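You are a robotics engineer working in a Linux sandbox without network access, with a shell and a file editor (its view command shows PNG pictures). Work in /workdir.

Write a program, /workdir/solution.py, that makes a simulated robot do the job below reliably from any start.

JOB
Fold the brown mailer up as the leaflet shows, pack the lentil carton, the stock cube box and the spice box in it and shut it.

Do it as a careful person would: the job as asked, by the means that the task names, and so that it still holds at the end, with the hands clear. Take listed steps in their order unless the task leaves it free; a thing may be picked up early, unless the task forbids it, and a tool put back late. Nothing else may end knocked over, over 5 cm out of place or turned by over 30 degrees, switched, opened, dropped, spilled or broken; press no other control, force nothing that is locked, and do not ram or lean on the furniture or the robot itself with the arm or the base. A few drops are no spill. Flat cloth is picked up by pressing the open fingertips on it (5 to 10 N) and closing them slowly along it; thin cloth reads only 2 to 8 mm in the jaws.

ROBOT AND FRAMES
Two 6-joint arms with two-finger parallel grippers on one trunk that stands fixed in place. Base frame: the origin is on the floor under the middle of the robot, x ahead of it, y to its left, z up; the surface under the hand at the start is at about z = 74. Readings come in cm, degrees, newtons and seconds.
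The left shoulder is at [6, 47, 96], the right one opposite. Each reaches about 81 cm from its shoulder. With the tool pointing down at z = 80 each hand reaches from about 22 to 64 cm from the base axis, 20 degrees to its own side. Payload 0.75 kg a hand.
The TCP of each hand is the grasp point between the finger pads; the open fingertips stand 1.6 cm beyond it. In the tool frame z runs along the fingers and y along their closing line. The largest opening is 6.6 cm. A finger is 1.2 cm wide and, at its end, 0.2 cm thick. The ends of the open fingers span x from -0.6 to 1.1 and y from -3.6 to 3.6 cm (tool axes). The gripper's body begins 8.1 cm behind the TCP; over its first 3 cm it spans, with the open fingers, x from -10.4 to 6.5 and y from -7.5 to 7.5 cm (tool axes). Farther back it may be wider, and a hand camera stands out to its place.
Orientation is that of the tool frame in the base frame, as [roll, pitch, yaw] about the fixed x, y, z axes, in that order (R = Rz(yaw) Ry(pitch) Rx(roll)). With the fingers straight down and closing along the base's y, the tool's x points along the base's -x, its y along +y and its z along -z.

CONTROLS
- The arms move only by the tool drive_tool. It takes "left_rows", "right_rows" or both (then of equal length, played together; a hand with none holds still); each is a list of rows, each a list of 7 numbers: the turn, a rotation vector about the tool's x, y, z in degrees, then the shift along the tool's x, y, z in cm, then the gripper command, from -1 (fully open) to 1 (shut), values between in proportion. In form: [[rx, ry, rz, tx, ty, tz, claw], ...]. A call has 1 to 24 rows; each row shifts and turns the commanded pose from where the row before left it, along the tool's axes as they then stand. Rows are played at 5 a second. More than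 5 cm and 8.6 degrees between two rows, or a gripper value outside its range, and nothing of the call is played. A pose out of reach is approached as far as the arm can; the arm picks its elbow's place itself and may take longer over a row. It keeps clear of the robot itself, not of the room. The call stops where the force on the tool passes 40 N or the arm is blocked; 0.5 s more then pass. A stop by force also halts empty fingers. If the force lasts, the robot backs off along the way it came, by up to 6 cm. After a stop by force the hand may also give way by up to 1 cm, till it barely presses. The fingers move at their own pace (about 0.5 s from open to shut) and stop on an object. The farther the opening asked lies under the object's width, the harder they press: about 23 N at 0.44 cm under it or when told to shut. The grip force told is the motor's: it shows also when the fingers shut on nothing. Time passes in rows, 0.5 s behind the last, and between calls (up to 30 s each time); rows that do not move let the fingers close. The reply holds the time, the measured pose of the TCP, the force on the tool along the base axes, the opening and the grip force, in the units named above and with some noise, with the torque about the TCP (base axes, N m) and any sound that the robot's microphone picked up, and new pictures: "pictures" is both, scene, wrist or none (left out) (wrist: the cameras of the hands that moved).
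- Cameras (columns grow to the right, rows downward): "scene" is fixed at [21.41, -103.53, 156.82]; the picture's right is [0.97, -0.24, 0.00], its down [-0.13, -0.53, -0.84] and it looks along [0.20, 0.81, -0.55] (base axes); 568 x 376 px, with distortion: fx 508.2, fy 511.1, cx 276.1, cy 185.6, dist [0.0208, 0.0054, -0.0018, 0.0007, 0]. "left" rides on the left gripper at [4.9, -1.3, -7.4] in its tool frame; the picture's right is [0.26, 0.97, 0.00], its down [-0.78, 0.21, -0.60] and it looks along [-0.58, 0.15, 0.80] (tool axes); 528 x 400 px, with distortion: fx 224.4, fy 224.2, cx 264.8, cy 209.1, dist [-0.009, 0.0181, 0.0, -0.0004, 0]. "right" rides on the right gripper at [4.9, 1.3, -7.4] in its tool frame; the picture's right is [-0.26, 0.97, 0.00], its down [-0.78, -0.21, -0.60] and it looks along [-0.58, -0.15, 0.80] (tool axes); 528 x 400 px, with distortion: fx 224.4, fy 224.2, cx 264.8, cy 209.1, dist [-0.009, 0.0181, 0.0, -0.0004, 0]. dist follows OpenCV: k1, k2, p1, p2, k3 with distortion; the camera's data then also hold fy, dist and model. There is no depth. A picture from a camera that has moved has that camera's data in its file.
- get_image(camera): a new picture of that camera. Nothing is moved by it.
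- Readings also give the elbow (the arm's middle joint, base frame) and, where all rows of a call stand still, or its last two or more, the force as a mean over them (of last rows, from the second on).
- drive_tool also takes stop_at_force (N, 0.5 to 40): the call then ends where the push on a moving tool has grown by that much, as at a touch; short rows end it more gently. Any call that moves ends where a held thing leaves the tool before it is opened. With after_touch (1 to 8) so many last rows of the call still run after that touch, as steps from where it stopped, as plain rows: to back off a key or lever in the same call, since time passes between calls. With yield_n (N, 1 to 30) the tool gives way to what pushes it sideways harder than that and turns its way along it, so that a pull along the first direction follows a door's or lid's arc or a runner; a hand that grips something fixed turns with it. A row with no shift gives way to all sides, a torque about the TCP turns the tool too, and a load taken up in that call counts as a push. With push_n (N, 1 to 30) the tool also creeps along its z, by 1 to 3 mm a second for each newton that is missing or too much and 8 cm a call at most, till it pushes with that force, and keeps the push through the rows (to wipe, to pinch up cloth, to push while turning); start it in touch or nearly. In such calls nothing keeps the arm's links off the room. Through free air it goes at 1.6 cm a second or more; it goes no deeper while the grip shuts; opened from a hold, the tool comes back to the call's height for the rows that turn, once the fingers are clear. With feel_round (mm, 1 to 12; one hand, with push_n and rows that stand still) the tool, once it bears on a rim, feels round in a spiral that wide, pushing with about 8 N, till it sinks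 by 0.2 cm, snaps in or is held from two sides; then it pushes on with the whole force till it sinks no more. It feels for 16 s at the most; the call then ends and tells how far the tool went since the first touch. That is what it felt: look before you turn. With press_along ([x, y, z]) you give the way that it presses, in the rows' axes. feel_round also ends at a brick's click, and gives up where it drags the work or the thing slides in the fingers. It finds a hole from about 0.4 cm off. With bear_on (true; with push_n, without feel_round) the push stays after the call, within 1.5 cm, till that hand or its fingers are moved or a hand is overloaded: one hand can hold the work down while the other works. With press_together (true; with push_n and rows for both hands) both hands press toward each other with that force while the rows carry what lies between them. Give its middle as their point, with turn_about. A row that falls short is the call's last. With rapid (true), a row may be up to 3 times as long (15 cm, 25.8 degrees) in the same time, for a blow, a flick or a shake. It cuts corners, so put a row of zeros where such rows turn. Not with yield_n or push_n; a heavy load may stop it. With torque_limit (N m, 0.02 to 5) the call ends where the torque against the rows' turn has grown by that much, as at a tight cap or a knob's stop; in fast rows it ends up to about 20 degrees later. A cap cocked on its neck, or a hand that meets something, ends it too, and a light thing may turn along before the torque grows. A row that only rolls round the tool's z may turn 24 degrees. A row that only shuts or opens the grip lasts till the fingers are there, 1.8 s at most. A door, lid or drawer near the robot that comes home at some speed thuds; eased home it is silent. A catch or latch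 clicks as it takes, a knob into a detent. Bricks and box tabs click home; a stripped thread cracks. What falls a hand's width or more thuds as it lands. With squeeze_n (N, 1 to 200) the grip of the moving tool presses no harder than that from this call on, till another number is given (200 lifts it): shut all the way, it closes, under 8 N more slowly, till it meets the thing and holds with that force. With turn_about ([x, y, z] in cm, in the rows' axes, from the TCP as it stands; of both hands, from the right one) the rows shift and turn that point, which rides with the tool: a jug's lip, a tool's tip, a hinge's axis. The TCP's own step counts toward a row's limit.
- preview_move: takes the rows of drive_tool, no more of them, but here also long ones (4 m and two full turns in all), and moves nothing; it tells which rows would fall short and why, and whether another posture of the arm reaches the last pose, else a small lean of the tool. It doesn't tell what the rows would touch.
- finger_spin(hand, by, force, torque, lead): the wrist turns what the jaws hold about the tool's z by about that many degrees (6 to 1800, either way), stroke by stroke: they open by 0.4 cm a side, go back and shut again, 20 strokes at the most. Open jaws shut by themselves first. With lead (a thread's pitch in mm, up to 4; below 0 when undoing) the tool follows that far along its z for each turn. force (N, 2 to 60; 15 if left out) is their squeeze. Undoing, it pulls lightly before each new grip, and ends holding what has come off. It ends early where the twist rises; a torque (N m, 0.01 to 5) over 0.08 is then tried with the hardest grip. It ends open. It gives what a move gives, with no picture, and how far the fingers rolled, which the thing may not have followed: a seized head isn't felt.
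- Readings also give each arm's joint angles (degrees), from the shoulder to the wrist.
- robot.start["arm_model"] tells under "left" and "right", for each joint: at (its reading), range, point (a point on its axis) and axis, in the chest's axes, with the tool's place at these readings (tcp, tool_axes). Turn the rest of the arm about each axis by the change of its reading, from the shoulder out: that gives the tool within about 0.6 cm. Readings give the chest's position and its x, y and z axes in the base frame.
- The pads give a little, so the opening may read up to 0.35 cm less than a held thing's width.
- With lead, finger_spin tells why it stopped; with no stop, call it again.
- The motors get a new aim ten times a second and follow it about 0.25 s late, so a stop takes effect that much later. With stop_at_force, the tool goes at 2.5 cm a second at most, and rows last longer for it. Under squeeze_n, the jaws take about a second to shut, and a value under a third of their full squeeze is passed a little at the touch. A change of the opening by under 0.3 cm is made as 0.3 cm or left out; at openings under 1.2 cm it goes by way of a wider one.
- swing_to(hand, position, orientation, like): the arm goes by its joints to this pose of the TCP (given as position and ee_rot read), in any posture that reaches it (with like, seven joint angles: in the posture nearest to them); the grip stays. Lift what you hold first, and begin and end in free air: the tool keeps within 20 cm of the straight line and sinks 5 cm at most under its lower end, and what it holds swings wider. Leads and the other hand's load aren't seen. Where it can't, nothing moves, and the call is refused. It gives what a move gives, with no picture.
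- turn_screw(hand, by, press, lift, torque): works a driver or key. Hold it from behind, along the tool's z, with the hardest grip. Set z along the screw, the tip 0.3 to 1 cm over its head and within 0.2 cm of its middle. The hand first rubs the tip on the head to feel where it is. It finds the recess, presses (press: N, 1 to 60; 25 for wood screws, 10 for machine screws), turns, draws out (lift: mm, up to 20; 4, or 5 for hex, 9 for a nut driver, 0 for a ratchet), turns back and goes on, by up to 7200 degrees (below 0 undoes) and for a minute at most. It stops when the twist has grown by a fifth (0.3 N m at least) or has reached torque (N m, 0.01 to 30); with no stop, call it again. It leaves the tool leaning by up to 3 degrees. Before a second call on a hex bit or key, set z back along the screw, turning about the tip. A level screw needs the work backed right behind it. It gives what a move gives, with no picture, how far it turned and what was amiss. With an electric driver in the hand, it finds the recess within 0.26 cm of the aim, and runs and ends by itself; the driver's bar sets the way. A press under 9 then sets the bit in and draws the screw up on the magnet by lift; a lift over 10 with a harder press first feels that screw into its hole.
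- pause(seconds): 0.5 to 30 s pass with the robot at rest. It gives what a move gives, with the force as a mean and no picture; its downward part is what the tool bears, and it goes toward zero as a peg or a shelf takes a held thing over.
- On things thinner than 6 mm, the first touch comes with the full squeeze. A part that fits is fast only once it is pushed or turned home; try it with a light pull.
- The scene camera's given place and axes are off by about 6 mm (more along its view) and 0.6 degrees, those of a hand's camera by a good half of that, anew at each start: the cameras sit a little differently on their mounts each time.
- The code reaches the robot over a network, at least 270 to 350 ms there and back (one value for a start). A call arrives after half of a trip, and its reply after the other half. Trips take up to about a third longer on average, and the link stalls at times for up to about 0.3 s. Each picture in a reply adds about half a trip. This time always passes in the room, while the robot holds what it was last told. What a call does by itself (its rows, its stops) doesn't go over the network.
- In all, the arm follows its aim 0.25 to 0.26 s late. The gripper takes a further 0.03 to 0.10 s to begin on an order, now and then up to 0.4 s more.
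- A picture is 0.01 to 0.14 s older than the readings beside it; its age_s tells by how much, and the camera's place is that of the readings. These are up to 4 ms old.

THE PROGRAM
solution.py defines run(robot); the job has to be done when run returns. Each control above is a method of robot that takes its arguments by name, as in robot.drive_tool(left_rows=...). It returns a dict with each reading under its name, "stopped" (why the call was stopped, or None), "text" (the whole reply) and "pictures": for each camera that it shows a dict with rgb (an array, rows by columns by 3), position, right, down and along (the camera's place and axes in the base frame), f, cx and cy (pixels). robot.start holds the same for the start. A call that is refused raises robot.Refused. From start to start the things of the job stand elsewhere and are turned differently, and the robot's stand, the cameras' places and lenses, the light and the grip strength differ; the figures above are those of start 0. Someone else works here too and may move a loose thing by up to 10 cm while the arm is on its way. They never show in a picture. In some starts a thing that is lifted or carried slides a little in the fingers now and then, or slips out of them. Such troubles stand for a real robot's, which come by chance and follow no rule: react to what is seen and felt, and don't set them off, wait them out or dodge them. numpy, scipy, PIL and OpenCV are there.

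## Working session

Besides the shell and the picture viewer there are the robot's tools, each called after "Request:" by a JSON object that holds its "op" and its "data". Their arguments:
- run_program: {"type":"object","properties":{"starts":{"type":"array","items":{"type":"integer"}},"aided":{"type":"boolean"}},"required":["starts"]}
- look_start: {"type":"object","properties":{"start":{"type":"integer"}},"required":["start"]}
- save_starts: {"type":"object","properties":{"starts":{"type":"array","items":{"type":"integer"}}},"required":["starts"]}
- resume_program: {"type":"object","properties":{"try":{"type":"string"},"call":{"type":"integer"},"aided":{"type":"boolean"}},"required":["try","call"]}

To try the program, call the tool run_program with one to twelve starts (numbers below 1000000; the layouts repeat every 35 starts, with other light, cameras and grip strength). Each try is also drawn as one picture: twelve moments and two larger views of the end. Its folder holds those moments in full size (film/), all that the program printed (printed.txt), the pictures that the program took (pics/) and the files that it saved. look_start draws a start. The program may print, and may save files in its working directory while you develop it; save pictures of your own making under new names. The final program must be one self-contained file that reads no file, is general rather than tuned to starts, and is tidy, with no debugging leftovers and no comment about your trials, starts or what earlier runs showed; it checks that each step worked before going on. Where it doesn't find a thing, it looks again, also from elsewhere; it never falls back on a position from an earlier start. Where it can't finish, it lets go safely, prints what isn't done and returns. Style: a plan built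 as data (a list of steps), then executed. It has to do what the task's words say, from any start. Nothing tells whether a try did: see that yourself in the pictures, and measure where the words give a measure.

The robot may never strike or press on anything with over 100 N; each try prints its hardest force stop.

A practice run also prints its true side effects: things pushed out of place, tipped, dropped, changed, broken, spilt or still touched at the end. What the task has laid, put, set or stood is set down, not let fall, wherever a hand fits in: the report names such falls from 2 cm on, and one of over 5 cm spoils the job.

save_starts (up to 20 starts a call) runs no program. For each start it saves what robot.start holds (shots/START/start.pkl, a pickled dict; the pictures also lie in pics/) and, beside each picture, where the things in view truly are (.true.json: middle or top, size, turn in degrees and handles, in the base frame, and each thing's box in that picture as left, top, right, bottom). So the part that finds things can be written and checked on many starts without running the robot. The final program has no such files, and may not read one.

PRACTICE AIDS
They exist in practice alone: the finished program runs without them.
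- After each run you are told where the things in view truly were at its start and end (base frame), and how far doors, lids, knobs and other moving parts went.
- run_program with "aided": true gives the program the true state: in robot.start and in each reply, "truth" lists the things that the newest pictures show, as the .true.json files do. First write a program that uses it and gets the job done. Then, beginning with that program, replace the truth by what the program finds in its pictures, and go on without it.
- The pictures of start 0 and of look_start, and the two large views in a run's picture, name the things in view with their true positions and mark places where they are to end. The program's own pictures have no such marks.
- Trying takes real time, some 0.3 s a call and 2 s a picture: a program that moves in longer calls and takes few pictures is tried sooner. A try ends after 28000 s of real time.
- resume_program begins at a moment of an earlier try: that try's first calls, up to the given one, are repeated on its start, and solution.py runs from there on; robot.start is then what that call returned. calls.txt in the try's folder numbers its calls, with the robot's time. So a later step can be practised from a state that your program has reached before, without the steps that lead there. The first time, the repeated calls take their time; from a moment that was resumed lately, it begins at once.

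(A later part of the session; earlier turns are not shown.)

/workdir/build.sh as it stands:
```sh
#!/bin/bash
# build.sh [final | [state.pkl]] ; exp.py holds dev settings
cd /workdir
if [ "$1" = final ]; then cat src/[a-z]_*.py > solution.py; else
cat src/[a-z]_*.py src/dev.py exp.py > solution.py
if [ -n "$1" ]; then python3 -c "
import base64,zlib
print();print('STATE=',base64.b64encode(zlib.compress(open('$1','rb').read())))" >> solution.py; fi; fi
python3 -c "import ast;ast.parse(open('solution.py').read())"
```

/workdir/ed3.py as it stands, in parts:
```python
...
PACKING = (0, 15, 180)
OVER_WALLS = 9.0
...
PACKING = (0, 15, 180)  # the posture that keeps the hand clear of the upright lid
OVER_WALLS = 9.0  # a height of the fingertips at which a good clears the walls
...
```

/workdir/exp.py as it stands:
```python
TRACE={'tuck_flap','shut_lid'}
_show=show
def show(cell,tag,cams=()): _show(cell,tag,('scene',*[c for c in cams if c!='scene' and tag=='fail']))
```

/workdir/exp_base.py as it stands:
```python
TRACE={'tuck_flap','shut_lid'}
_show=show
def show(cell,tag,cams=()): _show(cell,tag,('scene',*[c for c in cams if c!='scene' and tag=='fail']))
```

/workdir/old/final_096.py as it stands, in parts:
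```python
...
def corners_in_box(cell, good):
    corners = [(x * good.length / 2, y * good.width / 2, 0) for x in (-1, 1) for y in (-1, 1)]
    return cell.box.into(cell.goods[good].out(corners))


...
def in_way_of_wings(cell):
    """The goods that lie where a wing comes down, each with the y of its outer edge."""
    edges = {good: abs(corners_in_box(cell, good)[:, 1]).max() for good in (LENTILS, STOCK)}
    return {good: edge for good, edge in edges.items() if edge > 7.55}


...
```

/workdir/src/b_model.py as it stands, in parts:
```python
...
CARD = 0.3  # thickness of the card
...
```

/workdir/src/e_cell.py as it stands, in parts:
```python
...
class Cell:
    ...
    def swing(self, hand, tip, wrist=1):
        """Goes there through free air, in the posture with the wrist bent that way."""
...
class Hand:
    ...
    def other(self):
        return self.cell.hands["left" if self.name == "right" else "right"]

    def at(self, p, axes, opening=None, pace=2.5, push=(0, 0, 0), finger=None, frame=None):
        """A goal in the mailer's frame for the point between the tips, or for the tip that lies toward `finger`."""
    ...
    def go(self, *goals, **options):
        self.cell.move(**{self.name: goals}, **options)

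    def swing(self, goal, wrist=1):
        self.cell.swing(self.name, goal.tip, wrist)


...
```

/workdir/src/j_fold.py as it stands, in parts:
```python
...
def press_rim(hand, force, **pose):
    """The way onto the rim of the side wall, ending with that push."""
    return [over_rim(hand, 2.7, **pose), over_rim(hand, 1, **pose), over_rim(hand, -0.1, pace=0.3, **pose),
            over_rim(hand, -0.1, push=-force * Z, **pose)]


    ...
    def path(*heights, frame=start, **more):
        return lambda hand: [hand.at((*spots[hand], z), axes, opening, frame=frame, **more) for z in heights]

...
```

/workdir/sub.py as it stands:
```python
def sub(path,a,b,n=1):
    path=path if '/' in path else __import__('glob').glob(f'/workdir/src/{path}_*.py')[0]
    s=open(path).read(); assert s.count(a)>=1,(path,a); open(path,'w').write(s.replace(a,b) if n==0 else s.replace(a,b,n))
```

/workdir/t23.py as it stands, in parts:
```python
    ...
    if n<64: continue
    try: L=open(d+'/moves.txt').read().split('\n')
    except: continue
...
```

```bash
cd /workdir && cat src/e_cell.py src/d_arm.py
```

```text
# ---------------------------------------------------------------- moving and looking

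class Stopped(Failed):
    """A move ended early."""


class Goal(NamedTuple):
    """Where the fingertips are to be, how far open, how fast they go there (cm a row) and their push (N)."""
    tip: Frame
    opening: float = None
    pace: float = 2.5
    push: np.ndarray = np.zeros(3)


class Cell:
    """The robot, with its estimates of its own errors and of where the mailer is."""

    def __init__(self, robot):
        self.robot = robot
        self.reply = robot.start
        self.arms = {hand: Arm(hand, robot.start) for hand in HANDS}
        self.hands = {hand: Hand(self, hand) for hand in HANDS}
        self.scene = given_frame(robot.start["pictures"]["scene"])
        self.gains = {camera: camera_gains(data) for camera, data in robot.start["pictures"].items()}
        self.box = on_table(0, 0, 0)
        self.angles = {}  # of the creases
        self.locked = set()  # creases whose angles are known without looking
        self.felt = set()  # what the fingers or the microphone have confirmed
        self.goods = {}  # where each was last seen or put
        self.inside = []  # the goods last seen in the mailer
        self.views = []  # for the calibration
        self.clicks = 0  # of tabs going home
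        self.moved = ()  # the hands of the last move

    def take(self, reply):
        self.clicks += "".join(re.findall("heard: .*", reply.get("text", ""))).count("click")
        if "left_position" in reply:
            self.reply = reply
            for arm in self.arms.values():
                arm.read(reply)
        return reply

    def note_box(self, box):
        """The mailer now lies there, and the goods in it have gone along."""
        for good, place in self.goods.items():
            if in_panel("floor", self.box.into(place.p)):
                self.goods[good] = box @ self.box.inverse() @ place
        self.box = box

    def picture(self, camera):
        data = self.take(self.robot.get_image(camera=camera))["pictures"][camera]
        if camera == "scene":
            return Picture(data, self.scene, gains=self.gains[camera])
        arm = self.arms[camera]
        return Picture(data, arm.true_tool(arm.joints) @ arm.mount, camera, arm.joints, self.gains[camera])

    def planned_tip(self, hand):
        arm = self.arms[hand]
        return arm.true_tool(arm.aim) @ TIP

    def sample_paths(self, paths):
        """One (tip, opening, push) a row for each hand.

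        The hands pass their n-th goals together, and wait at sharp corners, which the trailing arm would cut.
        """
        rows = {hand: [] for hand in paths}
        last = {hand: (self.planned_tip(hand), self.arms[hand].opening, self.arms[hand].push) for hand in paths}
        speeds = np.zeros((len(paths), 3))
        for index in range(max(map(len, paths.values()))):
            goals = {hand: path[min(index, len(path) - 1)] for hand, path in paths.items()}
            count = 1
            for hand, goal in goals.items():
                tip, _, push = last[hand]
                swing = np.linalg.norm(rotvec(tip.R.T @ goal.tip.R)) / min(7.0, 2 + 3 * goal.pace)
                travel = np.linalg.norm(goal.tip.p - tip.p) / goal.pace
                count = max(count, int(np.ceil(max(travel, swing, np.linalg.norm(goal.push - push) / 3) - 1e-6)))
            before, speeds = speeds, np.array([goal.tip.p - last[hand][0].p for hand, goal in goals.items()]) / count
            jolt = np.minimum(np.linalg.norm(speeds - before, axis=1), 1.4 * np.linalg.norm(before, axis=1)).max()
            for hand, goal in goals.items():
                tip, opening, push = last[hand]
                rows[hand] += [last[hand]] * int(jolt / 1.3)
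                last[hand] = (goal.tip, opening if goal.opening is None else goal.opening, goal.push)
                rows[hand] += [(tip.toward(goal.tip, share), last[hand][1], push + share * (goal.push - push))
                               for share in np.arange(1, count + 1) / count]
        return rows

    def play(self, commands, carrying=False, **options):
        """Sends the hands through these commanded (frame, opening) pairs.

        Card may slide out of the fingers on the way, which stops both arms; they then go on as they were told.
        """
        slips = 0
        while any(commands.values()):
            rows = {hand + "_rows": [self.arms[hand].row_to(*command) for command in frames[:24]]
                    for hand, frames in commands.items()}
            reply = self.take(self.robot.drive_tool(pictures="none", **rows, **options))
            played = 24
            if reply["stopped"] or "out of reach" in reply["text"]:
                slid = re.search(r"row (\d+).*held thing left", reply["stopped"] or "")
                slips += 1
                if carrying or not slid or slips > 20:
                    self.forget_aims()
                    raise Stopped(reply["stopped"] or "a pose was out of reach")
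                played = int(slid.group(1)) - 1
                for hand, arm in self.arms.items():
                    try:
                        self.command(hand, commands[hand][played][0] if hand in commands else arm.command, arm.joints)
                    except self.robot.Refused:
                        arm.command = arm.command_for(arm.joints, 0, np.zeros(3))
            commands = {hand: frames[played:] for hand, frames in commands.items()}

    def command(self, hand, frame, like):
        """Goes there by the joints, which also tells exactly what pose the arm is commanded to.

        A refusal is not taken as final at once, since the robot seeks its way anew each time.
        """
        for last_try in (False, False, False, True):
            try:
                reply = self.take(self.robot.swing_to(hand=hand, position=frame.p.tolist(),
                                                      orientation=roll_pitch_yaw(frame.R),
                                                      like=np.insert(like, 2, 0).tolist()))
                if "held thing left" not in (reply["stopped"] or ""):
                    break
            except self.robot.Refused:
                if last_try:
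                    raise
        self.arms[hand].command = frame
        if reply["stopped"]:
            self.forget_aims()
            raise Stopped(reply["stopped"])

    def move(self, settle=0, **given):
        """Moves through a list of goals for each hand named, leading each joint by its friction."""
        paths = {hand: given.pop(hand) for hand in HANDS if hand in given}
        commands, ends, self.moved = {}, {}, tuple(paths)
        for hand, rows in self.sample_paths(paths).items():
            arm, commands[hand] = self.arms[hand], []
            joints, lag = arm.aim, arm.lag
            for tip, opening, push in rows:
                new, miss = arm.joints_for(tip, joints)
                if miss > 0.5:
                    raise Failed(f"the {hand} hand cannot reach {np.round(tip.p, 1)}")
                joints, lag = new, arm.lead(lag, joints, new)
                commands[hand].append((arm.command_for(joints, lag, push), opening))
            ends[hand] = (joints, lag, push)
        for hand, end in ends.items():
            self.arms[hand].aim, self.arms[hand].lag, self.arms[hand].push = end
        self.play(commands, **given)
        if settle:
            self.settle(paths, settle)

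    def swing(self, hand, tip, wrist=1):
        """Goes there through free air, in the posture with the wrist bent that way."""
        arm = self.arms[hand]
        joints = arm.posture_for(tip, wrist)
        if joints is None:
            raise Failed(f"the {hand} hand cannot reach {np.round(tip.p, 1)}")
        lag = arm.lead(0, arm.joints, joints)
        self.command(hand, arm.command_for(joints, lag, np.zeros(3)), joints)
        arm.aim, arm.lag, arm.push = joints, lag, np.zeros(3)

    def forget_aims(self):
        """After a stop both arms are told to stay where they are."""
        for arm in self.arms.values():
            arm.aim, arm.lag, arm.push = arm.joints, np.zeros(6), np.zeros(3)
            arm.command = arm.command_for(arm.aim, arm.lag, arm.push)

    def settle(self, hands, tolerance):
        """Pushes the joints that friction has left short of their aim."""
        for _ in range(5):
            commands = {}
            for hand in hands:
                arm = self.arms[hand]
                if self.hands[hand].shortfall > tolerance:
                    short, friction = arm.aim - arm.joints, arm.friction(arm.aim)
                    leading = np.sign(short) * arm.lag > 0.6 * friction
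                    pushed = np.where(leading, arm.lag + short, 0.85 * np.sign(short) * friction)
                    arm.lag = np.clip(np.where(abs(short) > 0.04, pushed, arm.lag), -friction - 1, friction + 1)
                    commands[hand] = [(arm.command_for(arm.aim, arm.lag, arm.push), arm.opening)]
            if not commands:
                return
            self.play(commands)


def tool_axes(pointing, camera_side):
    """The tool's axes with the fingers pointing that way and the hand camera toward that side."""
    z = unit(pointing)
    y = unit(np.cross(z, camera_side))
    return np.array([np.cross(y, z), y, z]).T


def posture(heading, lean=0.0, roll=0.0):
    """Fingers leaning by `lean` toward `heading` with the camera behind them, then rolled about themselves."""
    return rot_z(heading) @ rot_y(-lean) @ np.diag([-1.0, 1, -1]) @ rot_z(roll)


MIRROR = np.diag([1.0, -1, 1])


class Hand:
    """One hand at the mailer.  Poses are written for the right hand and mirrored for the left."""

    def __init__(self, cell, name):
        self.cell, self.name, self.arm = cell, name, cell.arms[name]
        self.mirror = np.eye(3) if name == "right" else MIRROR
        self.holds = None

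    @property
    def other(self):
        return self.cell.hands["left" if self.name == "right" else "right"]

    def at(self, p, axes, opening=None, pace=2.5, push=(0, 0, 0), finger=None, frame=None):
        """A goal in the mailer's frame for the point between the tips, or for the tip that lies toward `finger`."""
        frame = frame or self.cell.box
        R = axes if np.ndim(axes) == 2 else posture(*axes)
        if finger is not None:
            p = p - np.sign(R[:, 1] @ finger) * R[:, 1] * opening / 2
        tip = Frame(self.mirror @ p, self.mirror @ R @ self.mirror)
        return Goal(frame @ tip, opening, pace, frame.R @ self.mirror @ push)

    def here(self, shift=(0, 0, 0), opening=None, pace=2.5, push=(0, 0, 0), back=0.0):
        """A goal next to the present aim: shifted in the mailer's axes, and drawn back along the fingers."""
        tip, axes = self.cell.planned_tip(self.name), self.cell.box.R @ self.mirror
        return Goal(Frame(tip.p + axes @ shift - back * tip.R[:, 2], tip.R), opening, pace, axes @ push)

    def fingertip(self, finger):
        """Where in the mailer's frame the tip is that lies toward `finger`."""
        tip = self.cell.box.inverse() @ self.arm.tip
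        side = np.sign(tip.R[:, 1] @ self.mirror @ finger)
        return self.mirror @ tip.out(side * Y * self.arm.width / 2)

    @property
    def is_over_box(self):
        return (abs(self.cell.box.into(self.arm.tip.p)) < (8, 17, 17.5)).all()

    @property
    def is_clear(self):
        """Whether the hand is empty and well away from the table and the mailer."""
        _, y, z = self.fingertip(Y)
        return not self.holds and z > 10 and y < -18

    @property
    def held_up(self):
        """How far above their aim the fingertips stand."""
        return self.arm.tip.p[2] - self.cell.planned_tip(self.name).p[2]

    @property
    def shortfall(self):
        return np.linalg.norm(self.arm.tip.p - self.cell.planned_tip(self.name).p)

    def can_reach(self, goal):
        """Whether the robot, which keeps its hands well off its own body, would go there from here."""
        arm = self.arm
        joints, _ = arm.joints_for(goal.tip, arm.aim)
        step = arm.command.inverse() @ arm.command_for(joints, arm.lead(arm.lag, arm.aim, joints), goal.push)
        reply = self.cell.robot.preview_move(**{self.name + "_rows": [np.r_[rotvec(step.R), step.p, 1].tolist()]})
        return "short by" not in reply["text"]

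    def go(self, *goals, **options):
        self.cell.move(**{self.name: goals}, **options)

    def swing(self, goal, wrist=1):
        self.cell.swing(self.name, goal.tip, wrist)


def both(cell, path, **options):
    """Moves both hands along the same path, mirrored."""
    cell.move(**{name: path(hand) for name, hand in cell.hands.items()}, **options)


# ---------------------------------------------------------------- arms

JOINTS = [0, 1, 3, 4, 5, 6]  # the readings that belong to joints that move
TIP = Frame([0.4, 0, 1.68])  # the point between the fingertips, in the tool's frame
WIDEST = 6.6

# How the soft joints behave: degrees, degrees for each cm of the hand's lever, and N cm for each degree.
FRICTION = vec(0.15, 0, 0.38, 0.17, 0.21, 0.12)
FRICTION_PER_LEVER = vec(0, 0.0165, 0, 0, 0, 0)
SAG_PER_LEVER = vec(0, 0.022, 0.016, 0.047, 0.025, 0)
STIFFNESS = vec(110, 670, 575, 200, 95, 26)


def read_frame(reply, hand):
    roll, pitch, yaw = reply[hand + "_ee_rot"]
    return Frame(reply[hand + "_position"], rot_z(yaw) @ rot_y(pitch) @ rot_x(roll))


def roll_pitch_yaw(R):
    return np.degrees([np.arctan2(R[2, 1], R[2, 2]), -np.arcsin(R[2, 0]), np.arctan2(R[1, 0], R[0, 0])]).tolist()


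class Arm:
    """The kinematics of one arm, and what has been learnt about how far its readings are off."""

    def __init__(self, hand, start):
        model = start["arm_model"][hand]
        chest = Frame(start["chest position"], nearest_rotation(np.array(start["chest axes"]).T))
        self.hand = hand
        self.rest = np.array(model["at"])[JOINTS]
        self.limits = np.array(model["range"])[JOINTS]
        self.points = chest.out(np.array(model["point"])[JOINTS])
        self.axes = unit(np.array(model["axis"])[JOINTS] @ chest.R.T)
        self.rest_tool = chest @ Frame(model["tcp"], nearest_rotation(np.array(model["tool_axes"]).T))
        self.errors = np.zeros(12)
        self.joints = self.rest
        self.read(start)
        self.mount = self.nominal(self.joints).inverse() @ given_frame(start["pictures"][hand])
        self.command = read_frame(start, hand)
        self.aim = self.joints.copy()
        self.lag = np.zeros(6)
        self.push = np.zeros(3)
        self.opening = WIDEST

    def read(self, reply):
        guess = np.array(reply[self.hand + "_joint angles"])[JOINTS]
        exact, _ = self.solve(read_frame(reply, self.hand), guess)
        self.joints = exact if abs(exact - guess).max() < 1 else guess
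        self.width = reply[self.hand + "_width"]
        self.force = np.array(reply[self.hand + "_wrist_force"])

    def chain(self, joints):
        frame, points, axes = Frame(), [], []
        for point, axis, angle in zip(self.points, self.axes, joints - self.rest):
            points.append(frame.out(point))
            axes.append(frame.R @ axis)
            R = turn(axis * angle)
            frame = frame @ Frame(point - R @ point, R)
        return frame @ self.rest_tool, np.array(points), np.array(axes)

    def nominal(self, joints):
        return self.chain(joints)[0]

    def solve(self, tool, joints):
        """Joint angles near the given ones that put the tool there, and by how much they miss."""
        for _ in range(60):
            now, points, axes = self.chain(joints)
            miss = np.r_[tool.p - now.p, 20 * np.radians(rotvec(tool.R @ now.R.T))]
            if np.linalg.norm(miss) < 0.003:
                break
            J = np.r_[np.cross(axes, now.p - points).T, 20 * axes.T]
            step = np.degrees(np.linalg.solve(J.T @ J + 0.3 * np.eye(6), J.T @ miss))
            joints = np.clip(joints + step * min(1, 15 / abs(step).max()), *self.limits.T)
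        return joints, np.linalg.norm(miss)

    def levers(self, joints):
        """The lever of the hand's weight about each joint."""
        tool, points, axes = self.chain(joints)
        return (np.cross(tool.out([0, 0, -10]) - points, [0, 0, -1]) * axes).sum(axis=1)

    def friction(self, joints):
        """By how much each joint trails its command."""
        return FRICTION + FRICTION_PER_LEVER * abs(self.levers(joints))

    def lead(self, lag, joints, new):
        """How far the command has to be ahead of each joint after this step."""
        friction = self.friction(new)
        return np.clip(lag + 8 * (new - joints), -friction, friction)

    def slip(self, joints, errors):
        """True minus read joint angles: an offset for each, and a sag that grows with the lever of the hand."""
        sag = np.zeros(6)
        sag[[1, 2, 4]] = errors[6:9] * self.levers(joints)[[1, 2, 4]] / (50, 30, 10)
        return errors[:6] + sag

    def true_tool(self, joints, errors=None):
        errors = self.errors if errors is None else errors
        return self.nominal(joints + self.slip(joints, errors)) @ Frame(errors[9:12])

    def joints_for(self, tip, like):
        """The readings, close to the given ones, at which the fingertips truly stand there."""
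        true, miss = self.solve(tip @ TIP.inverse() @ Frame(-self.errors[9:12]), like + self.slip(like, self.errors))
        return true - self.slip(true - self.errors[:6], self.errors), miss

    def posture_for(self, tip, wrist=1):
        """Readings for that pose with the wrist bent the usual way (1) or the other way (-1), if there are any."""
        for roll in (0, -120, 120):
            joints, miss = self.joints_for(tip, vec(35, 30, 110, 30 if wrist > 0 else -90, 45 * wrist, roll))
            if miss < 0.1 and joints[4] * wrist > 0:
                return joints
        return None

    def margin(self, tip):
        """How many degrees that pose lies from the joints' limits and from a straight or twisted wrist."""
        joints = self.posture_for(tip)
        if joints is None:
            return -1
        return min(joints[4], 135 - abs(joints[3]), *(joints - self.limits[:, 0]), *(self.limits[:, 1] - joints))

    def command_for(self, joints, lag, push):
        """The pose to ask for, so that the soft joints come to these angles and the tips push with that force."""
        tool, points, axes = self.chain(joints)
        give = np.cross(axes, tool.out(TIP.p) - points) @ push / STIFFNESS
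        return self.nominal(joints + lag - SAG_PER_LEVER * self.levers(joints) + give)

    def row_to(self, frame, opening):
        """The row of drive_tool that takes the command there, or as far as one row may."""
        step = self.command.inverse() @ frame
        spin = rotvec(step.R)
        share = min(1, 8.5 / max(np.linalg.norm(spin), 1e-9), 4.9 / max(np.linalg.norm(step.p), 1e-9))
        self.command, self.opening = self.command.nudged(share * np.r_[step.p, spin]), opening
        return np.r_[share * spin, share * step.p, np.clip(1 - 2 * opening / WIDEST, -1, 1)].tolist()

    @property
    def tip(self):
        return self.true_tool(self.joints) @ TIP
```

```bash
cd /workdir && sed -n 500,570p runs/096_start1038/calls.txt | awk '{printf "%s %s %s | ", $1,$2,$4} END{print ""}'; ls -d runs/*1038*; ls runs/*1038*/state_24.pkl 2>/dev/null; cat > solution.py <<'EOF'
def run(robot):
    for k in ("right_position","right_ee_rot","right_wrist_force","right_width","left_position","left_wrist_force"):
        print(k, robot.start.get(k))
    for cam in ("right","left","scene"):
        r = robot.get_image(camera=cam)
        for t in r.get("truth", []):
            if t["name"] in ("stock cube box","spice box","lentil carton","brown mailer"):
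                print(cam, t["name"], t["centre"], t["yaw"], t["tilt"])
EOF
```

```text
500 1024.8 drive_tool | 501 1027.7 drive_tool | 502 1029.4 drive_tool | 503 1032.1 drive_tool | 504 1033.1 drive_tool | 505 1034.2 drive_tool | 506 1035.2 drive_tool | 507 1036.4 drive_tool | 508 1037.5 drive_tool | 509 1041.4 drive_tool | 510 1042.5 drive_tool | 511 1043.6 drive_tool | 512 1044.6 drive_tool | 513 1045.7 drive_tool | 514 1048.2 drive_tool | 515 1051.5 drive_tool | 516 1053.2 drive_tool | 517 1053.6 get_image | 518 1058.2 drive_tool | 519 1058.6 get_image | 520 1060.8 swing_to | 521 1062.3 drive_tool | 522 1062.6 get_image | 523 1064.1 drive_tool | 524 1064.4 get_image | 525 1065.7 drive_tool | 526 1066.8 drive_tool | 527 1068.3 drive_tool | 528 1070.2 drive_tool | 529 1075.8 drive_tool | 530 1077.0 drive_tool | 531 1078.7 drive_tool | 532 1079.7 drive_tool | 533 1080.7 drive_tool | 534 1082.6 drive_tool | 535 1083.8 drive_tool | 536 1085.9 drive_tool | 537 1087.5 drive_tool | 538 1087.8 get_image | 539 1092.5 drive_tool | 540 1098.2 drive_tool | 541 1099.4 drive_tool | 542 1102.3 swing_to | 543 1105.4 drive_tool | 544 1108.2 drive_tool | 545 1110.7 drive_tool | 546 1114.0 drive_tool | 547 1117.9 drive_tool | 548 1123.6 drive_tool | 549 1124.8 drive_tool | 550 1127.2 swing_to | 551 1130.3 drive_tool | 552 1131.3 drive_tool | 553 1132.4 drive_tool | 554 1133.5 drive_tool | 555 1134.6 drive_tool | 556 1135.6 drive_tool | 557 1139.3 drive_tool | 558 1140.3 drive_tool | 559 1141.4 drive_tool | 560 1142.5 drive_tool | 561 1143.5 drive_tool | 562 1144.6 drive_tool | 563 1147.1 drive_tool | 564 1150.4 drive_tool | 565 1154.2 drive_tool | 566 1155.2 swing_to | 567 1158.3 drive_tool | 568 1160.3 drive_tool | 569 1160.6 get_image | 570 1162.7 drive_tool | 
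runs/091_start1038
runs/096_start1038
```

Request:
{"op": "resume_program", "data": {"try": "096_start1038", "call": 562, "aided": true}}

```text
start 1038: the program ran to its end; ended at 1146 s after 3 calls; force stops 0; side effects: soup cubes is still touched; soup box left dust is still touched; soup box left inner is still touched; picture: runs/097_start1038/film.png
truly, at the start (base frame, cm): brown mailer middle [33.7, -0.5, 74.1], turned -98.0 degrees; lentil carton middle [46.9, 30.6, 74.9], turned -111.0 degrees; brown mailer inside top [34.1, -0.6, 74.3], turned -98.0 degrees; stock cube box middle [47.8, 21.4, 74.9], turned -61.0 degrees; spice box middle [56.9, -24.8, 74.9], turned -69.0 degrees; brown mailer left inner wall middle [36.3, 18.5, 74.1], turned to 0.0 degrees (shut 90.0, open 0.0); brown mailer left wall top middle [35.9, 15.3, 74.1], turned to 0.0 degrees (shut 90.0, open 0.0); brown mailer right outer wall middle [32.0, -13.1, 74.1], turned to -0.0 degrees (shut 90.0, open 0.0); brown mailer right wall top middle [31.5, -16.3, 74.1], turned to 0.0 degrees (shut 90.0, open 0.0); brown mailer right inner wall middle [31.1, -19.5, 74.1], turned to 0.0 degrees (shut 90.0, open 0.0); brown mailer left outer wall middle [35.5, 12.1, 74.1], turned to -0.0 degrees (shut 90.0, open 0.0); brown mailer right back ear middle [40.6, -13.7, 74.1], turned to 0.0 degrees (shut 90.0, open 0.0); brown mailer right front ear middle [23.5, -11.3, 74.1], turned to -0.0 degrees (shut 90.0, open 0.0); brown mailer left back ear middle [44.0, 10.3, 74.1], turned to 0.0 degrees (shut 90.0, open 0.0); brown mailer left front ear middle [26.8, 12.7, 74.1], turned to -0.0 degrees (shut 90.0, open 0.0); brown mailer back wall middle [42.4, -1.7, 74.1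], turned to -0.0 degrees (shut 90.0, open 0.0)
truly, at the end (base frame, cm): brown mailer middle [38.1, 1.7, 74.1], turned -84.0 degrees; lentil carton middle [38.9, 5.1, 75.2], turned -84.0 degrees; brown mailer inside top [38.5, 1.7, 74.3], turned -84.0 degrees; stock cube box middle [40.3, -4.1, 75.2], turned -85.0 degrees; spice box middle [40.2, 0.5, 75.2], turned -84.0 degrees; brown mailer right outer wall middle [39.2, -8.1, 77.1], turned to 89.5 degrees (shut 90.0, open 0.0); brown mailer right inner wall middle [39.1, -7.4, 77.1], turned to 86.0 degrees (shut 90.0, open 0.0); brown mailer right wall top middle [39.1, -7.8, 79.9], turned to 93.3 degrees (shut 90.0, open 0.0); brown mailer right back ear middle [42.5, -7.4, 77.0], turned to 89.5 degrees (shut 90.0, open 0.0); brown mailer left front ear middle [33.9, 10.4, 77.0], turned to 97.6 degrees (shut 90.0, open 0.0); brown mailer left inner wall middle [36.7, 15.1, 77.8], turned to 69.1 degrees (shut 90.0, open 0.0); brown mailer left back ear middle [40.5, 11.5, 77.0], turned to 90.5 degrees (shut 90.0, open 0.0); brown mailer left outer wall middle [36.8, 14.3, 74.8], turned to 12.5 degrees (shut 90.0, open 0.0); brown mailer left lid wing middle [43.4, 13.1, 85.8], turned to -2.8 degrees (shut 90.0, open 0.0); brown mailer right lid wing middle [45.6, -8.4, 85.8], turned to -1.0 degrees (shut 90.0, open 0.0); brown mailer front wall middle [32.2, 1.1, 77.0], turned to 89.1 degrees (shut 90.0, open 0.0)
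truly, parts that move: brown mailer left inner wall turns from 90 (shut) to 0 (open) degrees: 0 at the start, -0.1 to 109.7 on the way, 69.1 at the end; brown mailer left wall top turns from 90 (shut) to 0 (open) degrees: 0 at the start, 0 to 98.7 on the way, 60.5 at the end; brown mailer right outer wall turns from 90 (shut) to 0 (open) degrees: -0 at the start, -0.2 to 90.7 on the way, 89.5 at the end; brown mailer right wall top turns from 90 (shut) to 0 (open) degrees: 0 at the start, -0.1 to 94.7 on the way, 93.3 at the end; brown mailer right inner wall turns from 90 (shut) to 0 (open) degrees: 0 at the start, 0 to 110.9 on the way, 86 at the end; brown mailer left outer wall turns from 90 (shut) to 0 (open) degrees: -0 at the start, -0.2 to 90.6 on the way, 12.5 at the end; brown mailer right back ear turns from 90 (shut) to 0 (open) degrees: 0 at the start, -17.6 to 159.7 on the way, 89.5 at the end; brown mailer right front ear turns from 90 (shut) to 0 (open) degrees: -0 at the start, -37.4 to 160.7 on the way, 89.5 at the end
right_position [40.31, -8.73, 77.6]
right_ee_rot [177.8, -17.4, 10.6]
right_wrist_force [8.2, 2.6, 6.0]
right_width 4.98
left_position [36.01, 11.87, 80.65]
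left_wrist_force [0.2, 0.4, 1.8]
right brown mailer [38.1, 1.7, 74.1] -84.0 0
right lentil carton [38.9, 5.1, 75.2] -84.0 0
right stock cube box [40.3, -4.1, 75.2] -85.0 0
right spice box [40.2, 0.5, 75.2] -84.0 0
left brown mailer [38.1, 1.7, 74.1] -84.0 0
left lentil carton [38.9, 5.1, 75.2] -84.0 0
left stock cube box [40.3, -4.1, 75.2] -85.0 0
left spice box [40.2, 0.5, 75.2] -84.0 0
scene brown mailer [38.1, 1.7, 74.1] -84.0 0
scene lentil carton [38.9, 5.1, 75.2] -84.0 0
scene stock cube box [40.3, -4.1, 75.2] -85.0 0
scene spice box [40.2, 0.5, 75.2] -84.0 0
```

```bash
cd /workdir && ./build.sh final && cmp solution.py old/final_096.py && echo restored; grep -H close_up runs/0[6-9]*/moves.txt | sed 's/runs\///; s/\/moves.txt//' | awk '{split($2,a,":"); print}' | head -30; grep -l close_up runs/*/moves.txt | wc -l
```

```text
restored
066_start0:#574 close_up:1268 l [-3.1  8.5  6. ] e[-0.1 -0.3  0.1] r0 w0.0 F[ 0. -2. 15.]
066_start0:#581 close_up:1270 l [-3.1  8.6  6. ] e[-0.1 -0.2  0.1] r0 w0.0 F[-0. -1. 14.] r [  1.  -11.3   2.8] e[-0.  -0.3 -0.1] r0 w5.0 F[1. 1. 2.]
066_start0:#584 close_up:1271 l [-3.1  8.6  6. ] e[-0.1 -0.2  0.1] r0 w0.0 F[-1. -0. 14.] r [  1.1 -10.2   0.9] e[ 0.   0.1 -0. ] r0 w4.96 F[ 5.  7. -4.]
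066_start0:#585 close_up:1272 l [-3.1  8.6  6. ] e[-0.1 -0.2  0.1] r0 w0.0 F[-1.  0. 15.] r [  1.  -10.7   9. ] e[-0.1 -0.1 -0. ] r0 w5.0 F[-1. -0. -5.]
066_start0:#586 close_up:1273 l [-5.  19.1 13. ] e[0.  0.3 0.1] r0 w0.0 F[ 7. -3. -3.]
066_start0:#591 close_up:1268 r [-2.9 -8.5  6.3] e[0.1 0.3 0.5] r1 w0.0 F[-2. -5. 21.]
066_start0:#598 close_up:1270 l [ 1.3 11.   2.9] e[-0.  0. -0.] r0 w4.96 F[-3.  4.  1.] r [-2.9 -8.5  6.4] e[0.1 0.3 0.5] r1 w0.0 F[-1. -3. 19.]
066_start0:#603 close_up:1271 l [ 1.2 10.3  0.9] e[-0.   0.1 -0. ] r0 w4.96 F[-5.  6.  1.] r [-2.9 -8.5  6.4] e[0.1 0.3 0.5] r1 w0.0 F[-1. -2. 20.]
066_start0:#604 close_up:1272 l [ 1.3 10.8  8.9] e[ 0.   0.2 -0.1] r1 w4.96 F[ 1.  1. -5.] r [-2.9 -8.5  6.4] e[0.1 0.3 0.5] r1 w0.0 F[-2. -2. 20.]
066_start0:#605 close_up:1273 r [ -5.1 -18.7  12.9] e[-0.1  0.1 -0. ] r0 w0.0 F[ 4.  3. -3.]
066_start1:#540 close_up:1268 l [-3.   8.6  6. ] e[-0.  -0.2  0.1] r0 w0.0 F[ 2. -3. 13.]
066_start1:#546 close_up:1270 l [-3.   8.6  6. ] e[-0.  -0.2  0.1] r0 w0.0 F[ 2. -3. 12.] r [  1.4 -11.4   2.9] e[0.  0.1 0. ] r0 w5.0 F[-6. -5.  3.]
066_start1:#552 close_up:1271 l [-3.   8.6  6. ] e[-0.  -0.2  0.1] r0 w0.0 F[ 0. -1. 14.] r [  2.3 -10.    2. ] e[0.9 0.3 1.1] r2 w5.0 F[ 4. -2. 25.]
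066_start1:#553 close_up:1272 l [-3.1  8.6  6. ] e[-0.1 -0.2  0.1] r0 w0.0 F[ 0. -2. 14.] r [  1.6 -10.7   8.8] e[ 0.2 -0.1 -0.2] r1 w5.0 F[ 1.  1. -5.]
066_start1:#554 close_up:1273 l [-4.9 18.7 12.9] e[ 0.1 -0.1  0. ] r0 w0.0 F[ 5. -4. -4.]
066_start1:#558 close_up:1268 l [-3.1  8.6  6. ] e[-0.1 -0.2  0.1] r0 w0.0 F[ 2. -1. 12.]
066_start1:#560 close_up:1270 l [-3.1  8.7  6. ] e[-0.1 -0.1  0.1] r0 w0.0 F[ 1. -2. 12.] r [  1.8 -11.2   2.9] e[ 0. -0. -0.] r0 w5.0 F[1. 2. 2.]
066_start1:#562 close_up:1271 l [-3.1  8.7  6. ] e[-0.1 -0.1  0.1] r0 w0.0 F[ 0. -1. 13.] r [  1.9 -10.3   0.9] e[ 0.1 -0.1  0. ] r1 w4.96 F[-3. -7.  3.]
066_start1:#563 close_up:1272 l [-3.1  8.7  6. ] e[-0.1 -0.1  0.1] r0 w0.0 F[ 1. -1. 13.] r [  1.8 -10.7   9. ] e[ 0.  -0.1 -0. ] r0 w5.0 F[-0. -0. -4.]
066_start1:#564 close_up:1273 l [-4.8 18.7 12.9] e[ 0.2 -0.1 -0. ] r0 w0.0 F[ 6. -4. -3.]
066_start2:#549 close_up:1268 l [-3.   8.6  6.4] e[ 0.  -0.2  0.5] r1 w0.0 F[-2.  4. 20.]
066_start2:#551 close_up:1270 l [-3.   8.6  6.4] e[ 0.  -0.2  0.5] r1 w0.0 F[-1.  4. 22.] r [  1.3 -11.2   2.9] e[0.1 0.1 0. ] r0 w4.99 F[1. 2. 3.]
066_start2:#556 close_up:1271 l [-3.   8.6  6.4] e[ 0.  -0.2  0.5] r1 w0.0 F[-2.  3. 21.] r [  1.3 -10.3   0.9] e[0. 0. 0.] r0 w4.99 F[ 5.  7. -4.]
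066_start2:#557 close_up:1272 l [-3.   8.6  6.4] e[ 0.  -0.2  0.5] r1 w0.0 F[-2.  2. 21.] r [  1.2 -10.7   9. ] e[-0.  -0.1  0. ] r0 w4.99 F[ 0.  0. -5.]
066_start2:#558 close_up:1273 l [-4.9 18.8 12.8] e[ 0.1 -0.  -0.1] r0 w0.0 F[ 5. -3. -4.]
066_start31:#563 close_up:1268 l [-3.3  8.4  6.1] e[-0.3 -0.4  0.2] r0 w0.0 F[-5.  1. 15.]
066_start31:#565 close_up:1270 l [-3.3  8.4  6. ] e[-0.3 -0.4  0.1] r0 w0.0 F[-3.  1. 17.] r [  1.3 -11.2   3. ] e[0.  0.  0.1] r0 w4.98 F[0. 1. 3.]
066_start31:#571 close_up:1271 l [-3.3  8.4  6. ] e[-0.3 -0.4  0.1] r0 w0.0 F[-3.  0. 16.] r [  1.3 -10.4   0.8] e[ 0.  -0.1 -0.1] r0 w4.98 F[-0.  1. -4.]
066_start31:#572 close_up:1272 l [-3.3  8.4  6. ] e[-0.3 -0.4  0.1] r0 w0.0 F[-2. -1. 15.] r [  1.3 -10.7   9.2] e[ 0.  -0.1  0.2] r0 w4.98 F[-0.  0. -4.]
066_start31:#573 close_up:1273 l [-5.1 18.7 12.9] e[-0.1 -0.1 -0. ] r0 w0.0 F[ 5. -2. -3.]
96
```

View /workdir/runs/096_start1038/pics/585_right.png

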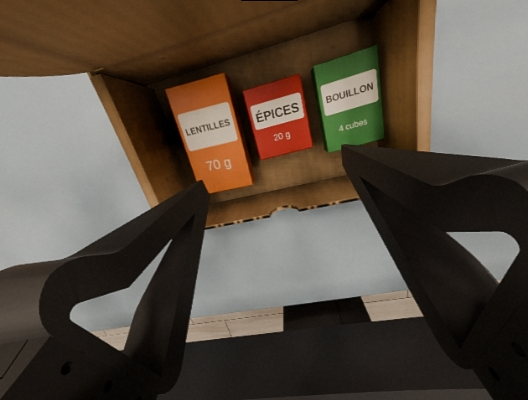

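```bash
cd /workdir && cat > st50.py <<'EOF'
import re,glob,numpy as np
rows=[]
for f in sorted(glob.glob('runs/*/moves.txt')):
    L=[l for l in open(f) if 'close_up' in l]
    for i in range(len(L)-4):
        ns=[int(re.search(r'close_up:(\d+)',l)[1]) for l in L[i:i+5]]
        if [n-ns[0] for n in ns]!=[0,2,3,4,5]: continue
        holder=L[i].split()[2]; h='r' if holder=='l' else 'l'
        def get(l):
            m=re.search(' '+h+r' \[([^\]]*)\] e\[([^\]]*)\] r(\d+) w(\S+) F\[([^\]]*)\]',l)
            return [np.array(m[k].split(),float) for k in (1,2,5)]
        try: a,b,c=get(L[i+1]),get(L[i+2]),get(L[i+3])
        except Exception: continue
        rows.append((f.split('/')[1],h,a,b,c))
print(len(rows))
for r in rows:
    if r[3][1][2]>0.35 or abs(r[2][1]).max()>0.35 or abs(r[3][1]).max()>0.35: print(r[0],r[1],'pre',r[2][0],r[2][1],r[2][2],'push',r[3][0],r[3][1],r[3][2])
EOF
python3 st50.py; grep -n "24 make room" -A12 runs/066_start1/dev.txt | head -30
```

```text
220
066_start1 r pre [  1.4 -11.4   2.9] [0.  0.1 0. ] [-6. -5.  3.] push [  2.3 -10.    2. ] [0.9 0.3 1.1] [ 4. -2. 25.]
066_start31 l pre [-0.1 11.5  2.8] [-0.4 -0.8 -0.1] [  3. -10.  -4.] push [ 0.4 10.2  0.9] [ 0. -0.  0.] [-1.  0. -5.]
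068_start0 r pre [  0.9 -11.5   2.8] [ 0.  -0.  -0.1] [-5. -5.  2.] push [  1.6 -10.1   2.1] [0.8 0.2 1.2] [ 4. -1. 26.]
068_start9 r pre [  0.9 -11.5   2.9] [-0.1  0.1 -0. ] [-5. -4.  1.] push [  1.8 -10.1   2.1] [0.9 0.2 1.2] [ 6.  3. 24.]
070_start17 r pre [  0.6 -11.5   2.9] [-0.1  0.1  0. ] [-0.  5.  3.] push [  1.5 -10.    2. ] [0.8 0.3 1.1] [ 5.  2. 26.]
071_start25 r pre [  1.2 -11.5   2.9] [-0.1  0.1  0. ] [-5. -4.  0.] push [  2.2 -10.1   2.2] [0.9 0.2 1.3] [ 1. -6. 25.]
073_start27 r pre [  0.8 -11.5   2.9] [-0.1  0.   0. ] [ 4.  8. -3.] push [ 1.7 -9.9  2.1] [0.8 0.3 1.2] [ 4.  0. 22.]
073_start32 r pre [  0.9 -11.4   2.9] [-0.   0.1 -0. ] [ 6.  9. -5.] push [  1.8 -10.    2.3] [0.8 0.3 1.4] [ 6.  1. 26.]
075_start102 r pre [  1.4 -11.4   3. ] [-0.1  0.1  0.1] [-6. -2.  1.] push [  2.3 -10.1   2.2] [0.8 0.2 1.3] [ 1. -5. 24.]
076_start106 r pre [  0.7 -11.4   2.9] [-0.   0.1 -0. ] [ 3.  4. -5.] push [ 1.5 -9.9  2.2] [0.8 0.3 1.3] [ 5. -2. 26.]
076_start107 r pre [  1.1 -11.4   3. ] [0.  0.1 0.1] [ 5. 10. -4.] push [  1.8 -10.2   2.1] [0.8 0.1 1.2] [ 4. -1. 26.]
076_start116 r pre [  0.8 -11.4   3. ] [-0.1  0.1  0.1] [-0.  0.  2.] push [  1.6 -10.1   2.1] [0.7 0.1 1.2] [ 3. -5. 24.]
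077_start122 r pre [  0.3 -11.5   2.9] [-0.3  0.  -0. ] [ 5. 11. -5.] push [  1.3 -10.    2.1] [0.7 0.2 1.2] [ 3. -3. 26.]
077_start124 r pre [  1.  -11.5   2.9] [ 0.  0. -0.] [0. 2. 4.] push [ 1.8 -9.9  2.2] [0.9 0.3 1.3] [ 7.  3. 26.]
077_start125 r pre [  1.2 -11.5   2.9] [-0.1  0.1 -0. ] [ 3.  9. -6.] push [ 2.1 -9.9  2.2] [0.8 0.2 1.3] [ 6.  3. 25.]
077_start129 r pre [  1.  -11.5   2.9] [-0.2  0.1 -0. ] [ 1.  6. -6.] push [  2.  -10.    2.1] [0.8 0.2 1.2] [ 2. -3. 22.]
077_start130 r pre [  1.4 -11.4   2.9] [-0.   0.1 -0. ] [1. 3. 4.] push [ 2.2 -9.9  2.1] [0.8 0.2 1.2] [ 3. -2. 27.]
077_start131 r pre [  1.  -11.5   2.9] [-0.1  0.1 -0. ] [ 3.  7. -3.] push [  2.  -10.    2.3] [0.9 0.2 1.4] [ 6. -1. 26.]
078_start127 r pre [  0.5 -11.5   2.9] [-0.2  0.   0. ] [-5. -2.  0.] push [  1.5 -10.    2.1] [0.8 0.2 1.2] [ 4. -1. 27.]
078_start136 r pre [  1.3 -11.5   2.9] [-0.   0.1 -0. ] [ 7. 11. -6.] push [  2.2 -10.    2.2] [0.9 0.2 1.3] [ 6. -0. 27.]
078_start138 r pre [  1.7 -11.4   2.9] [ 0.   0.2 -0. ] [ 5.  9. -2.] push [  2.6 -10.    2.2] [1.  0.2 1.3] [ 5. -2. 25.]
078_start142 r pre [  1.2 -11.4   3.1] [0.2 0.1 0.2] [2. 2. 4.] push [ 1.9 -9.9  2.1] [0.8 0.2 1.2] [ 7.  4. 25.]
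089_start1025 r pre [  1.7 -11.4   3. ] [-0.1  0.1  0.1] [ 6.  6. -4.] push [  2.6 -10.    2.3] [0.9 0.2 1.4] [ 3. -2. 24.]
095_start0 r pre [  1.  -11.4   2.9] [-0.   0.1  0. ] [ 2.  4. -6.] push [  1.7 -10.    2.1] [0.8 0.2 1.2] [ 2. -2. 25.]
095_start1 r pre [  0.9 -11.4   2.8] [-0.1  0.1 -0.1] [ 7. 10. -6.] push [ 1.7 -9.9  2.1] [0.7 0.3 1.2] [ 5.  1. 23.]
147:24 make room for the wings #539
148-  try
149-  lenti r [38.5  5.1] 0 s0.61 in [0.2 4.5] 0 err [ 0.2 -0.2] 1
150-  stock r [39.5 -5.3] -0 s0.61 in [ 1.2 -5.8] -0 err [ 0.1 -0.3] 0
151-  spice r [38.9 -0.4] -2 s0.63 in [ 0.6 -0.9] -2 err [ 0.2 -0.2] -1
152-  inside q[0.98] err [-0.  -0.2] -0.1 le 2.0..7.0 st -8.1..-3.6 sp -3.3..1.4
153-  try
154-  lenti r [38.5  5.4] -0 s0.59 in [0.2 4.6] -0 err [ 0.2 -0.1] 0
155-  stock r [39.4 -4.4] -0 s0.56 in [ 1.2 -5.1] -0 err [ 0.1 -0.2] 0
156-  spice r [38.8  0.3] -0 s0.62 in [ 0.6 -0.4] -0 err [0.1 0. ] 0
157-  inside q[0.97] err [ 0.  -0.2] -0.1 le 2.1..7.2 st -7.4..-2.8 sp -2.6..1.9
158-25 crease the tuck flap #567
159-  try
```

```bash
cd /workdir && cat >> st50.py <<'EOF'
print('-----')
from collections import defaultdict
D=defaultdict(list)
for r in rows:
    planned=abs(r[2][0][1]-r[2][1][1]); edge=2*(planned-2.48-4.6)
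    D[(r[1],round(edge*5)/5)].append(r[3][1][2]>0.5)
for k in sorted(D): print(k,len(D[k]),sum(D[k]))
EOF
python3 st50.py | sed -n '/-----/,$p'; for r in 068_start0 068_start9 070_start17 071_start25 073_start27 095_start0 095_start1; do echo == $r; sed -n '/^22 make/,/^25 /p' runs/$r/dev.txt | grep -E "inside|^2[0-9] "; done; grep -n "def press_rim" -A22 src/j_fold.py
```

```text
-----
('l', 7.4) 1 0
('l', 7.6) 33 0
('l', 7.8) 22 0
('l', 8.0) 25 0
('l', 8.2) 11 0
('l', 8.4) 3 0
('l', 10.4) 1 0
('r', 7.4) 2 0
('r', 7.6) 9 0
('r', 7.8) 17 0
('r', 8.0) 2 0
('r', 8.2) 13 0
('r', 8.4) 18 0
('r', 8.6) 25 0
('r', 8.8) 28 16
('r', 9.0) 10 8
== 068_start0
22 make room between them #530
  inside q[0.96] err [-0.2 -0.1] -0.0 le 2.4..7.5 st -8.3..-3.7
23 pack the spice box #550
  inside q[0.96] err [-0.3 -0.1] -0.0 le 2.7..7.7 st -8.7..-4.1 sp -3.0..1.5
24 make room for the wings #575
  inside q[0.95] err [-0.3 -0.1] 0.1 le 2.1..7.2 st -7.6..-3.0 sp -2.9..1.8
  inside q[0.99] err [-0.3 -0.2] 0.1 le 2.0..7.1 st -7.2..-2.7 sp -2.7..1.9
25 crease the tuck flap #626
== 068_start9
22 make room between them #534
  inside q[0.91] err [-0.2 -0.1] -0.2 le 2.4..7.5 st -8.7..-4.2
23 pack the spice box #559
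  inside q[0.96] err [-0.1 -0.2] -0.2 le 2.5..7.5 st -8.9..-4.3 sp -3.0..1.5
24 make room for the wings #590
  inside q[0.97] err [-0.1 -0.2] 0.2 le 2.5..7.5 st -7.8..-3.2 sp -3.0..1.6
  inside q[0.99] err [-0.1 -0.2] 0.2 le 2.5..7.5 st -7.2..-2.6 sp -2.4..2.1
25 crease the tuck flap #629
== 070_start17
22 make room between them #513
  inside q[0.96] err [-0.1 -0.1] 0.4 le 2.0..7.4 st -8.4..-3.9
23 pack the spice box #541
  inside q[0.97] err [-0.1 -0.1] 0.4 le 2.3..7.5 st -8.9..-4.3 sp -3.3..1.2
24 make room for the wings #562
  inside q[0.97] err [-0.1 -0.2] 0.4 le 2.4..7.5 st -7.7..-3.1 sp -2.8..1.7
  inside q[0.99] err [-0.1 -0.2] 0.4 le 2.4..7.5 st -7.2..-2.6 sp -2.5..2.1
25 crease the tuck flap #601
== 071_start25
22 make room between them #463
  inside q[0.98] err [ 0.2 -0.1] -0.2 le 2.3..7.3 st -8.7..-3.9
23 pack the spice box #485
  inside q[0.97] err [ 0.2 -0.1] -0.2 le 2.8..7.8 st -9.0..-4.3 sp -3.1..1.4
24 make room for the wings #513
  inside q[0.96] err [ 0.1 -0.2] 0.2 le 2.1..7.1 st -7.9..-3.4 sp -2.9..1.6
  inside q[0.99] err [ 0.1 -0.1] 0.1 le 2.2..7.2 st -7.3..-2.8 sp -2.6..1.9
25 crease the tuck flap #568
== 073_start27
22 make room between them #458
  inside q[0.96] err [-0.1 -0.1] -0.1 le 2.3..7.3 st -8.1..-3.4
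23 pack the spice box #477
  inside q[1.0] err [-0.1 -0.2] -0.1 le 2.5..7.5 st -8.9..-4.4 sp -3.3..1.3
24 make room for the wings #497
  inside q[0.99] err [-0.1 -0.2] -0.1 le 2.4..7.4 st -7.9..-3.3 sp -2.9..1.7
  inside q[0.99] err [-0.1 -0.2] 0.0 le 2.4..7.4 st -7.3..-2.8 sp -2.5..2.0
25 crease the tuck flap #529
== 095_start0
22 make room between them #534
  inside q[0.97] err [-0.1 -0. ] 0.1 le 1.8..7.1 st -8.5..-3.9
23 pack the spice box #572
  inside q[0.97] err [-0.2 -0.1] 0.0 le 2.5..7.5 st -8.9..-4.2 sp -3.3..1.2
24 make room for the wings #610
  inside q[0.95] err [-0.2 -0.1] -0.0 le 2.5..7.6 st -7.7..-3.1 sp -3.0..1.7
  inside q[0.97] err [-0.2 -0.2] 0.1 le 2.3..7.3 st -6.9..-2.4 sp -2.3..2.2
25 crease the tuck flap #667
== 095_start1
22 make room between them #508
  inside q[1.0] err [ 0.  -0.1] -0.2 le 2.3..7.4 st -8.7..-4.1
23 pack the spice box #548
  inside q[0.78] err [0.1 0. ] -0.4 le 2.1..7.2 st -23.2..-18.4 sp -17.7..-12.9
  inside q[0.98, 0.95] err [ 0.  -0.2] -0.3 le 2.5..7.6 st -8.6..-3.9 sp -25.3..-20.7
  inside q[0.99] err [ 0.  -0.1] 0.2 le 2.6..7.6 st -8.8..-4.2 sp -3.0..1.5
24 make room for the wings #658
  inside q[0.97] err [-0.  -0.2] 0.0 le 2.3..7.4 st -7.7..-2.9 sp -2.8..2.0
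  inside q[0.93] err [-0.  -0.2] 0.1 le 2.4..7.4 st -7.2..-2.6 sp -2.5..2.1
25 crease the tuck flap #706
38:def press_rim(hand, force, **pose):
39-    """The way onto the rim of the side wall, ending with that push."""
40-    return [over_rim(hand, 2.7, **pose), over_rim(hand, 1, **pose), over_rim(hand, -0.1, pace=0.3, **pose),
41-            over_rim(hand, -0.1, push=-force * Z, **pose)]
42-
43-
44-def leave_rim(hand):
45-    return [hand.here(), hand.here(1.5 * Z, pace=0.5), hand.here((-2, -10, 7))]
46-
47-
48-def drag_blank(cell, place):
49-    """Slides the blank there under the fingertips, which keep clear of its cuts, of a raised lid and of the robot."""
50-    start, target = cell.box, on_table(*place)
51-    if cell.angles.get("back", 0) > 20:
52-        choices, axes, opening, nearest = [(-2.5, -11.5), (0.5, -11.5)], (90, 7, 0), 5, 26.7
53-    else:
54-        choices, axes, opening, nearest = [(2.5, -12.3), (8.8, -8)], (90, 20, 0), 3, 28.5
55-    spots = {hand: spot for hand in cell.hands.values() for spot in reversed(choices)
56-             if start.out(hand.mirror @ (*spot, 0))[0] > nearest}
57-    if not spots:
58-        raise Failed("the blank lies too close to the robot")
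59-
60-    def path(*heights, frame=start, **more):
```

```bash
cd /workdir && cat > /tmp/e.py <<'EOF'
import sys; sys.path.insert(0,'/workdir')
from sub import sub
sub('i','''    """Pushes those goods in from the side wall, with the hand astride it."""
    for good, edge in in_way_of_wings(cell).items():
        hand = cell.hands["left" if good is LENTILS else "right"]
        x, gap = corners_in_box(cell, good)[:, 0].mean() + 0.35, edge / 2 + 4.6

        def astride(y, z, pace=2.5):
            return hand.at((x, -y, z), (6.5, *PACKING[1:]), 5, pace, finger=Y)
        hand.other.go(*press_rim(hand.other, 12))
        hand.swing(hand.at(*OUTSIDE))
        hand.go(astride(7.9, OVER_WALLS), astride(7.9, 4.5), astride(gap, 2.9), settle=0.12)
        hand.go(astride(gap, 0.9, 0.4), astride(7.7, 0.9, 0.15), settle=0.1)
        hand.go(astride(8.1, 2.9, 0.5), astride(8.1, OVER_WALLS))
''','''    """Moves those goods in from the side wall, with the hand astride it.

    The inner fingertip pushes a good by its side, or draws it by its top where it has no room next to the wall.
    """
    for good, edge in in_way_of_wings(cell).items():
        hand = cell.hands["left" if good is LENTILS else "right"]
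        x, gap, top = corners_in_box(cell, good)[:, 0].mean() + 0.35, edge / 2 + 4.6, CARD + THICK

        def astride(y, z, pace=2.5, push=0):
            return hand.at((x, -y, z), (6.5, *PACKING[1:]), 5, pace, -push * Z, finger=Y)
        hand.other.go(*press_rim(hand.other, 12))
        hand.swing(hand.at(*OUTSIDE))
        if edge < NO_ROOM:
            hand.go(astride(7.9, OVER_WALLS), astride(7.9, 4.5), astride(gap, 2.9), settle=0.12)
            hand.go(astride(gap, 0.9, 0.4), astride(7.7, 0.9, 0.15), settle=0.1)
            hand.go(astride(8.1, 2.9, 0.5), astride(8.1, OVER_WALLS))
        else:
            hand.go(astride(7.9, OVER_WALLS), astride(edge - 1, 2.9), settle=0.12)
            hand.go(astride(edge - 1, top, 0.3), astride(edge - 1, top, push=5), astride(6.1, top, 0.15, 5))
            hand.go(astride(6.1, top), astride(6.1, 3.2, 0.5), astride(7.9, OVER_WALLS))
''')
sub('i','''OUTSIDE = ((-5, -24, 15), PACKING)
''','''NO_ROOM = 8.5  # from this y of a good's edge on, no fingertip fits between it and the side wall
OUTSIDE = ((-5, -24, 15), PACKING)
''')
EOF
python3 /tmp/e.py && cp exp_base.py exp.py && cat >> exp.py <<'EOF'
TRACE=set(); LAST=24; NO_ROOM=0
EOF
./build.sh && grep -n "^CARD" src/*.py
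```

```text
src/b_model.py:5:CARD = 0.3  # thickness of the card
```

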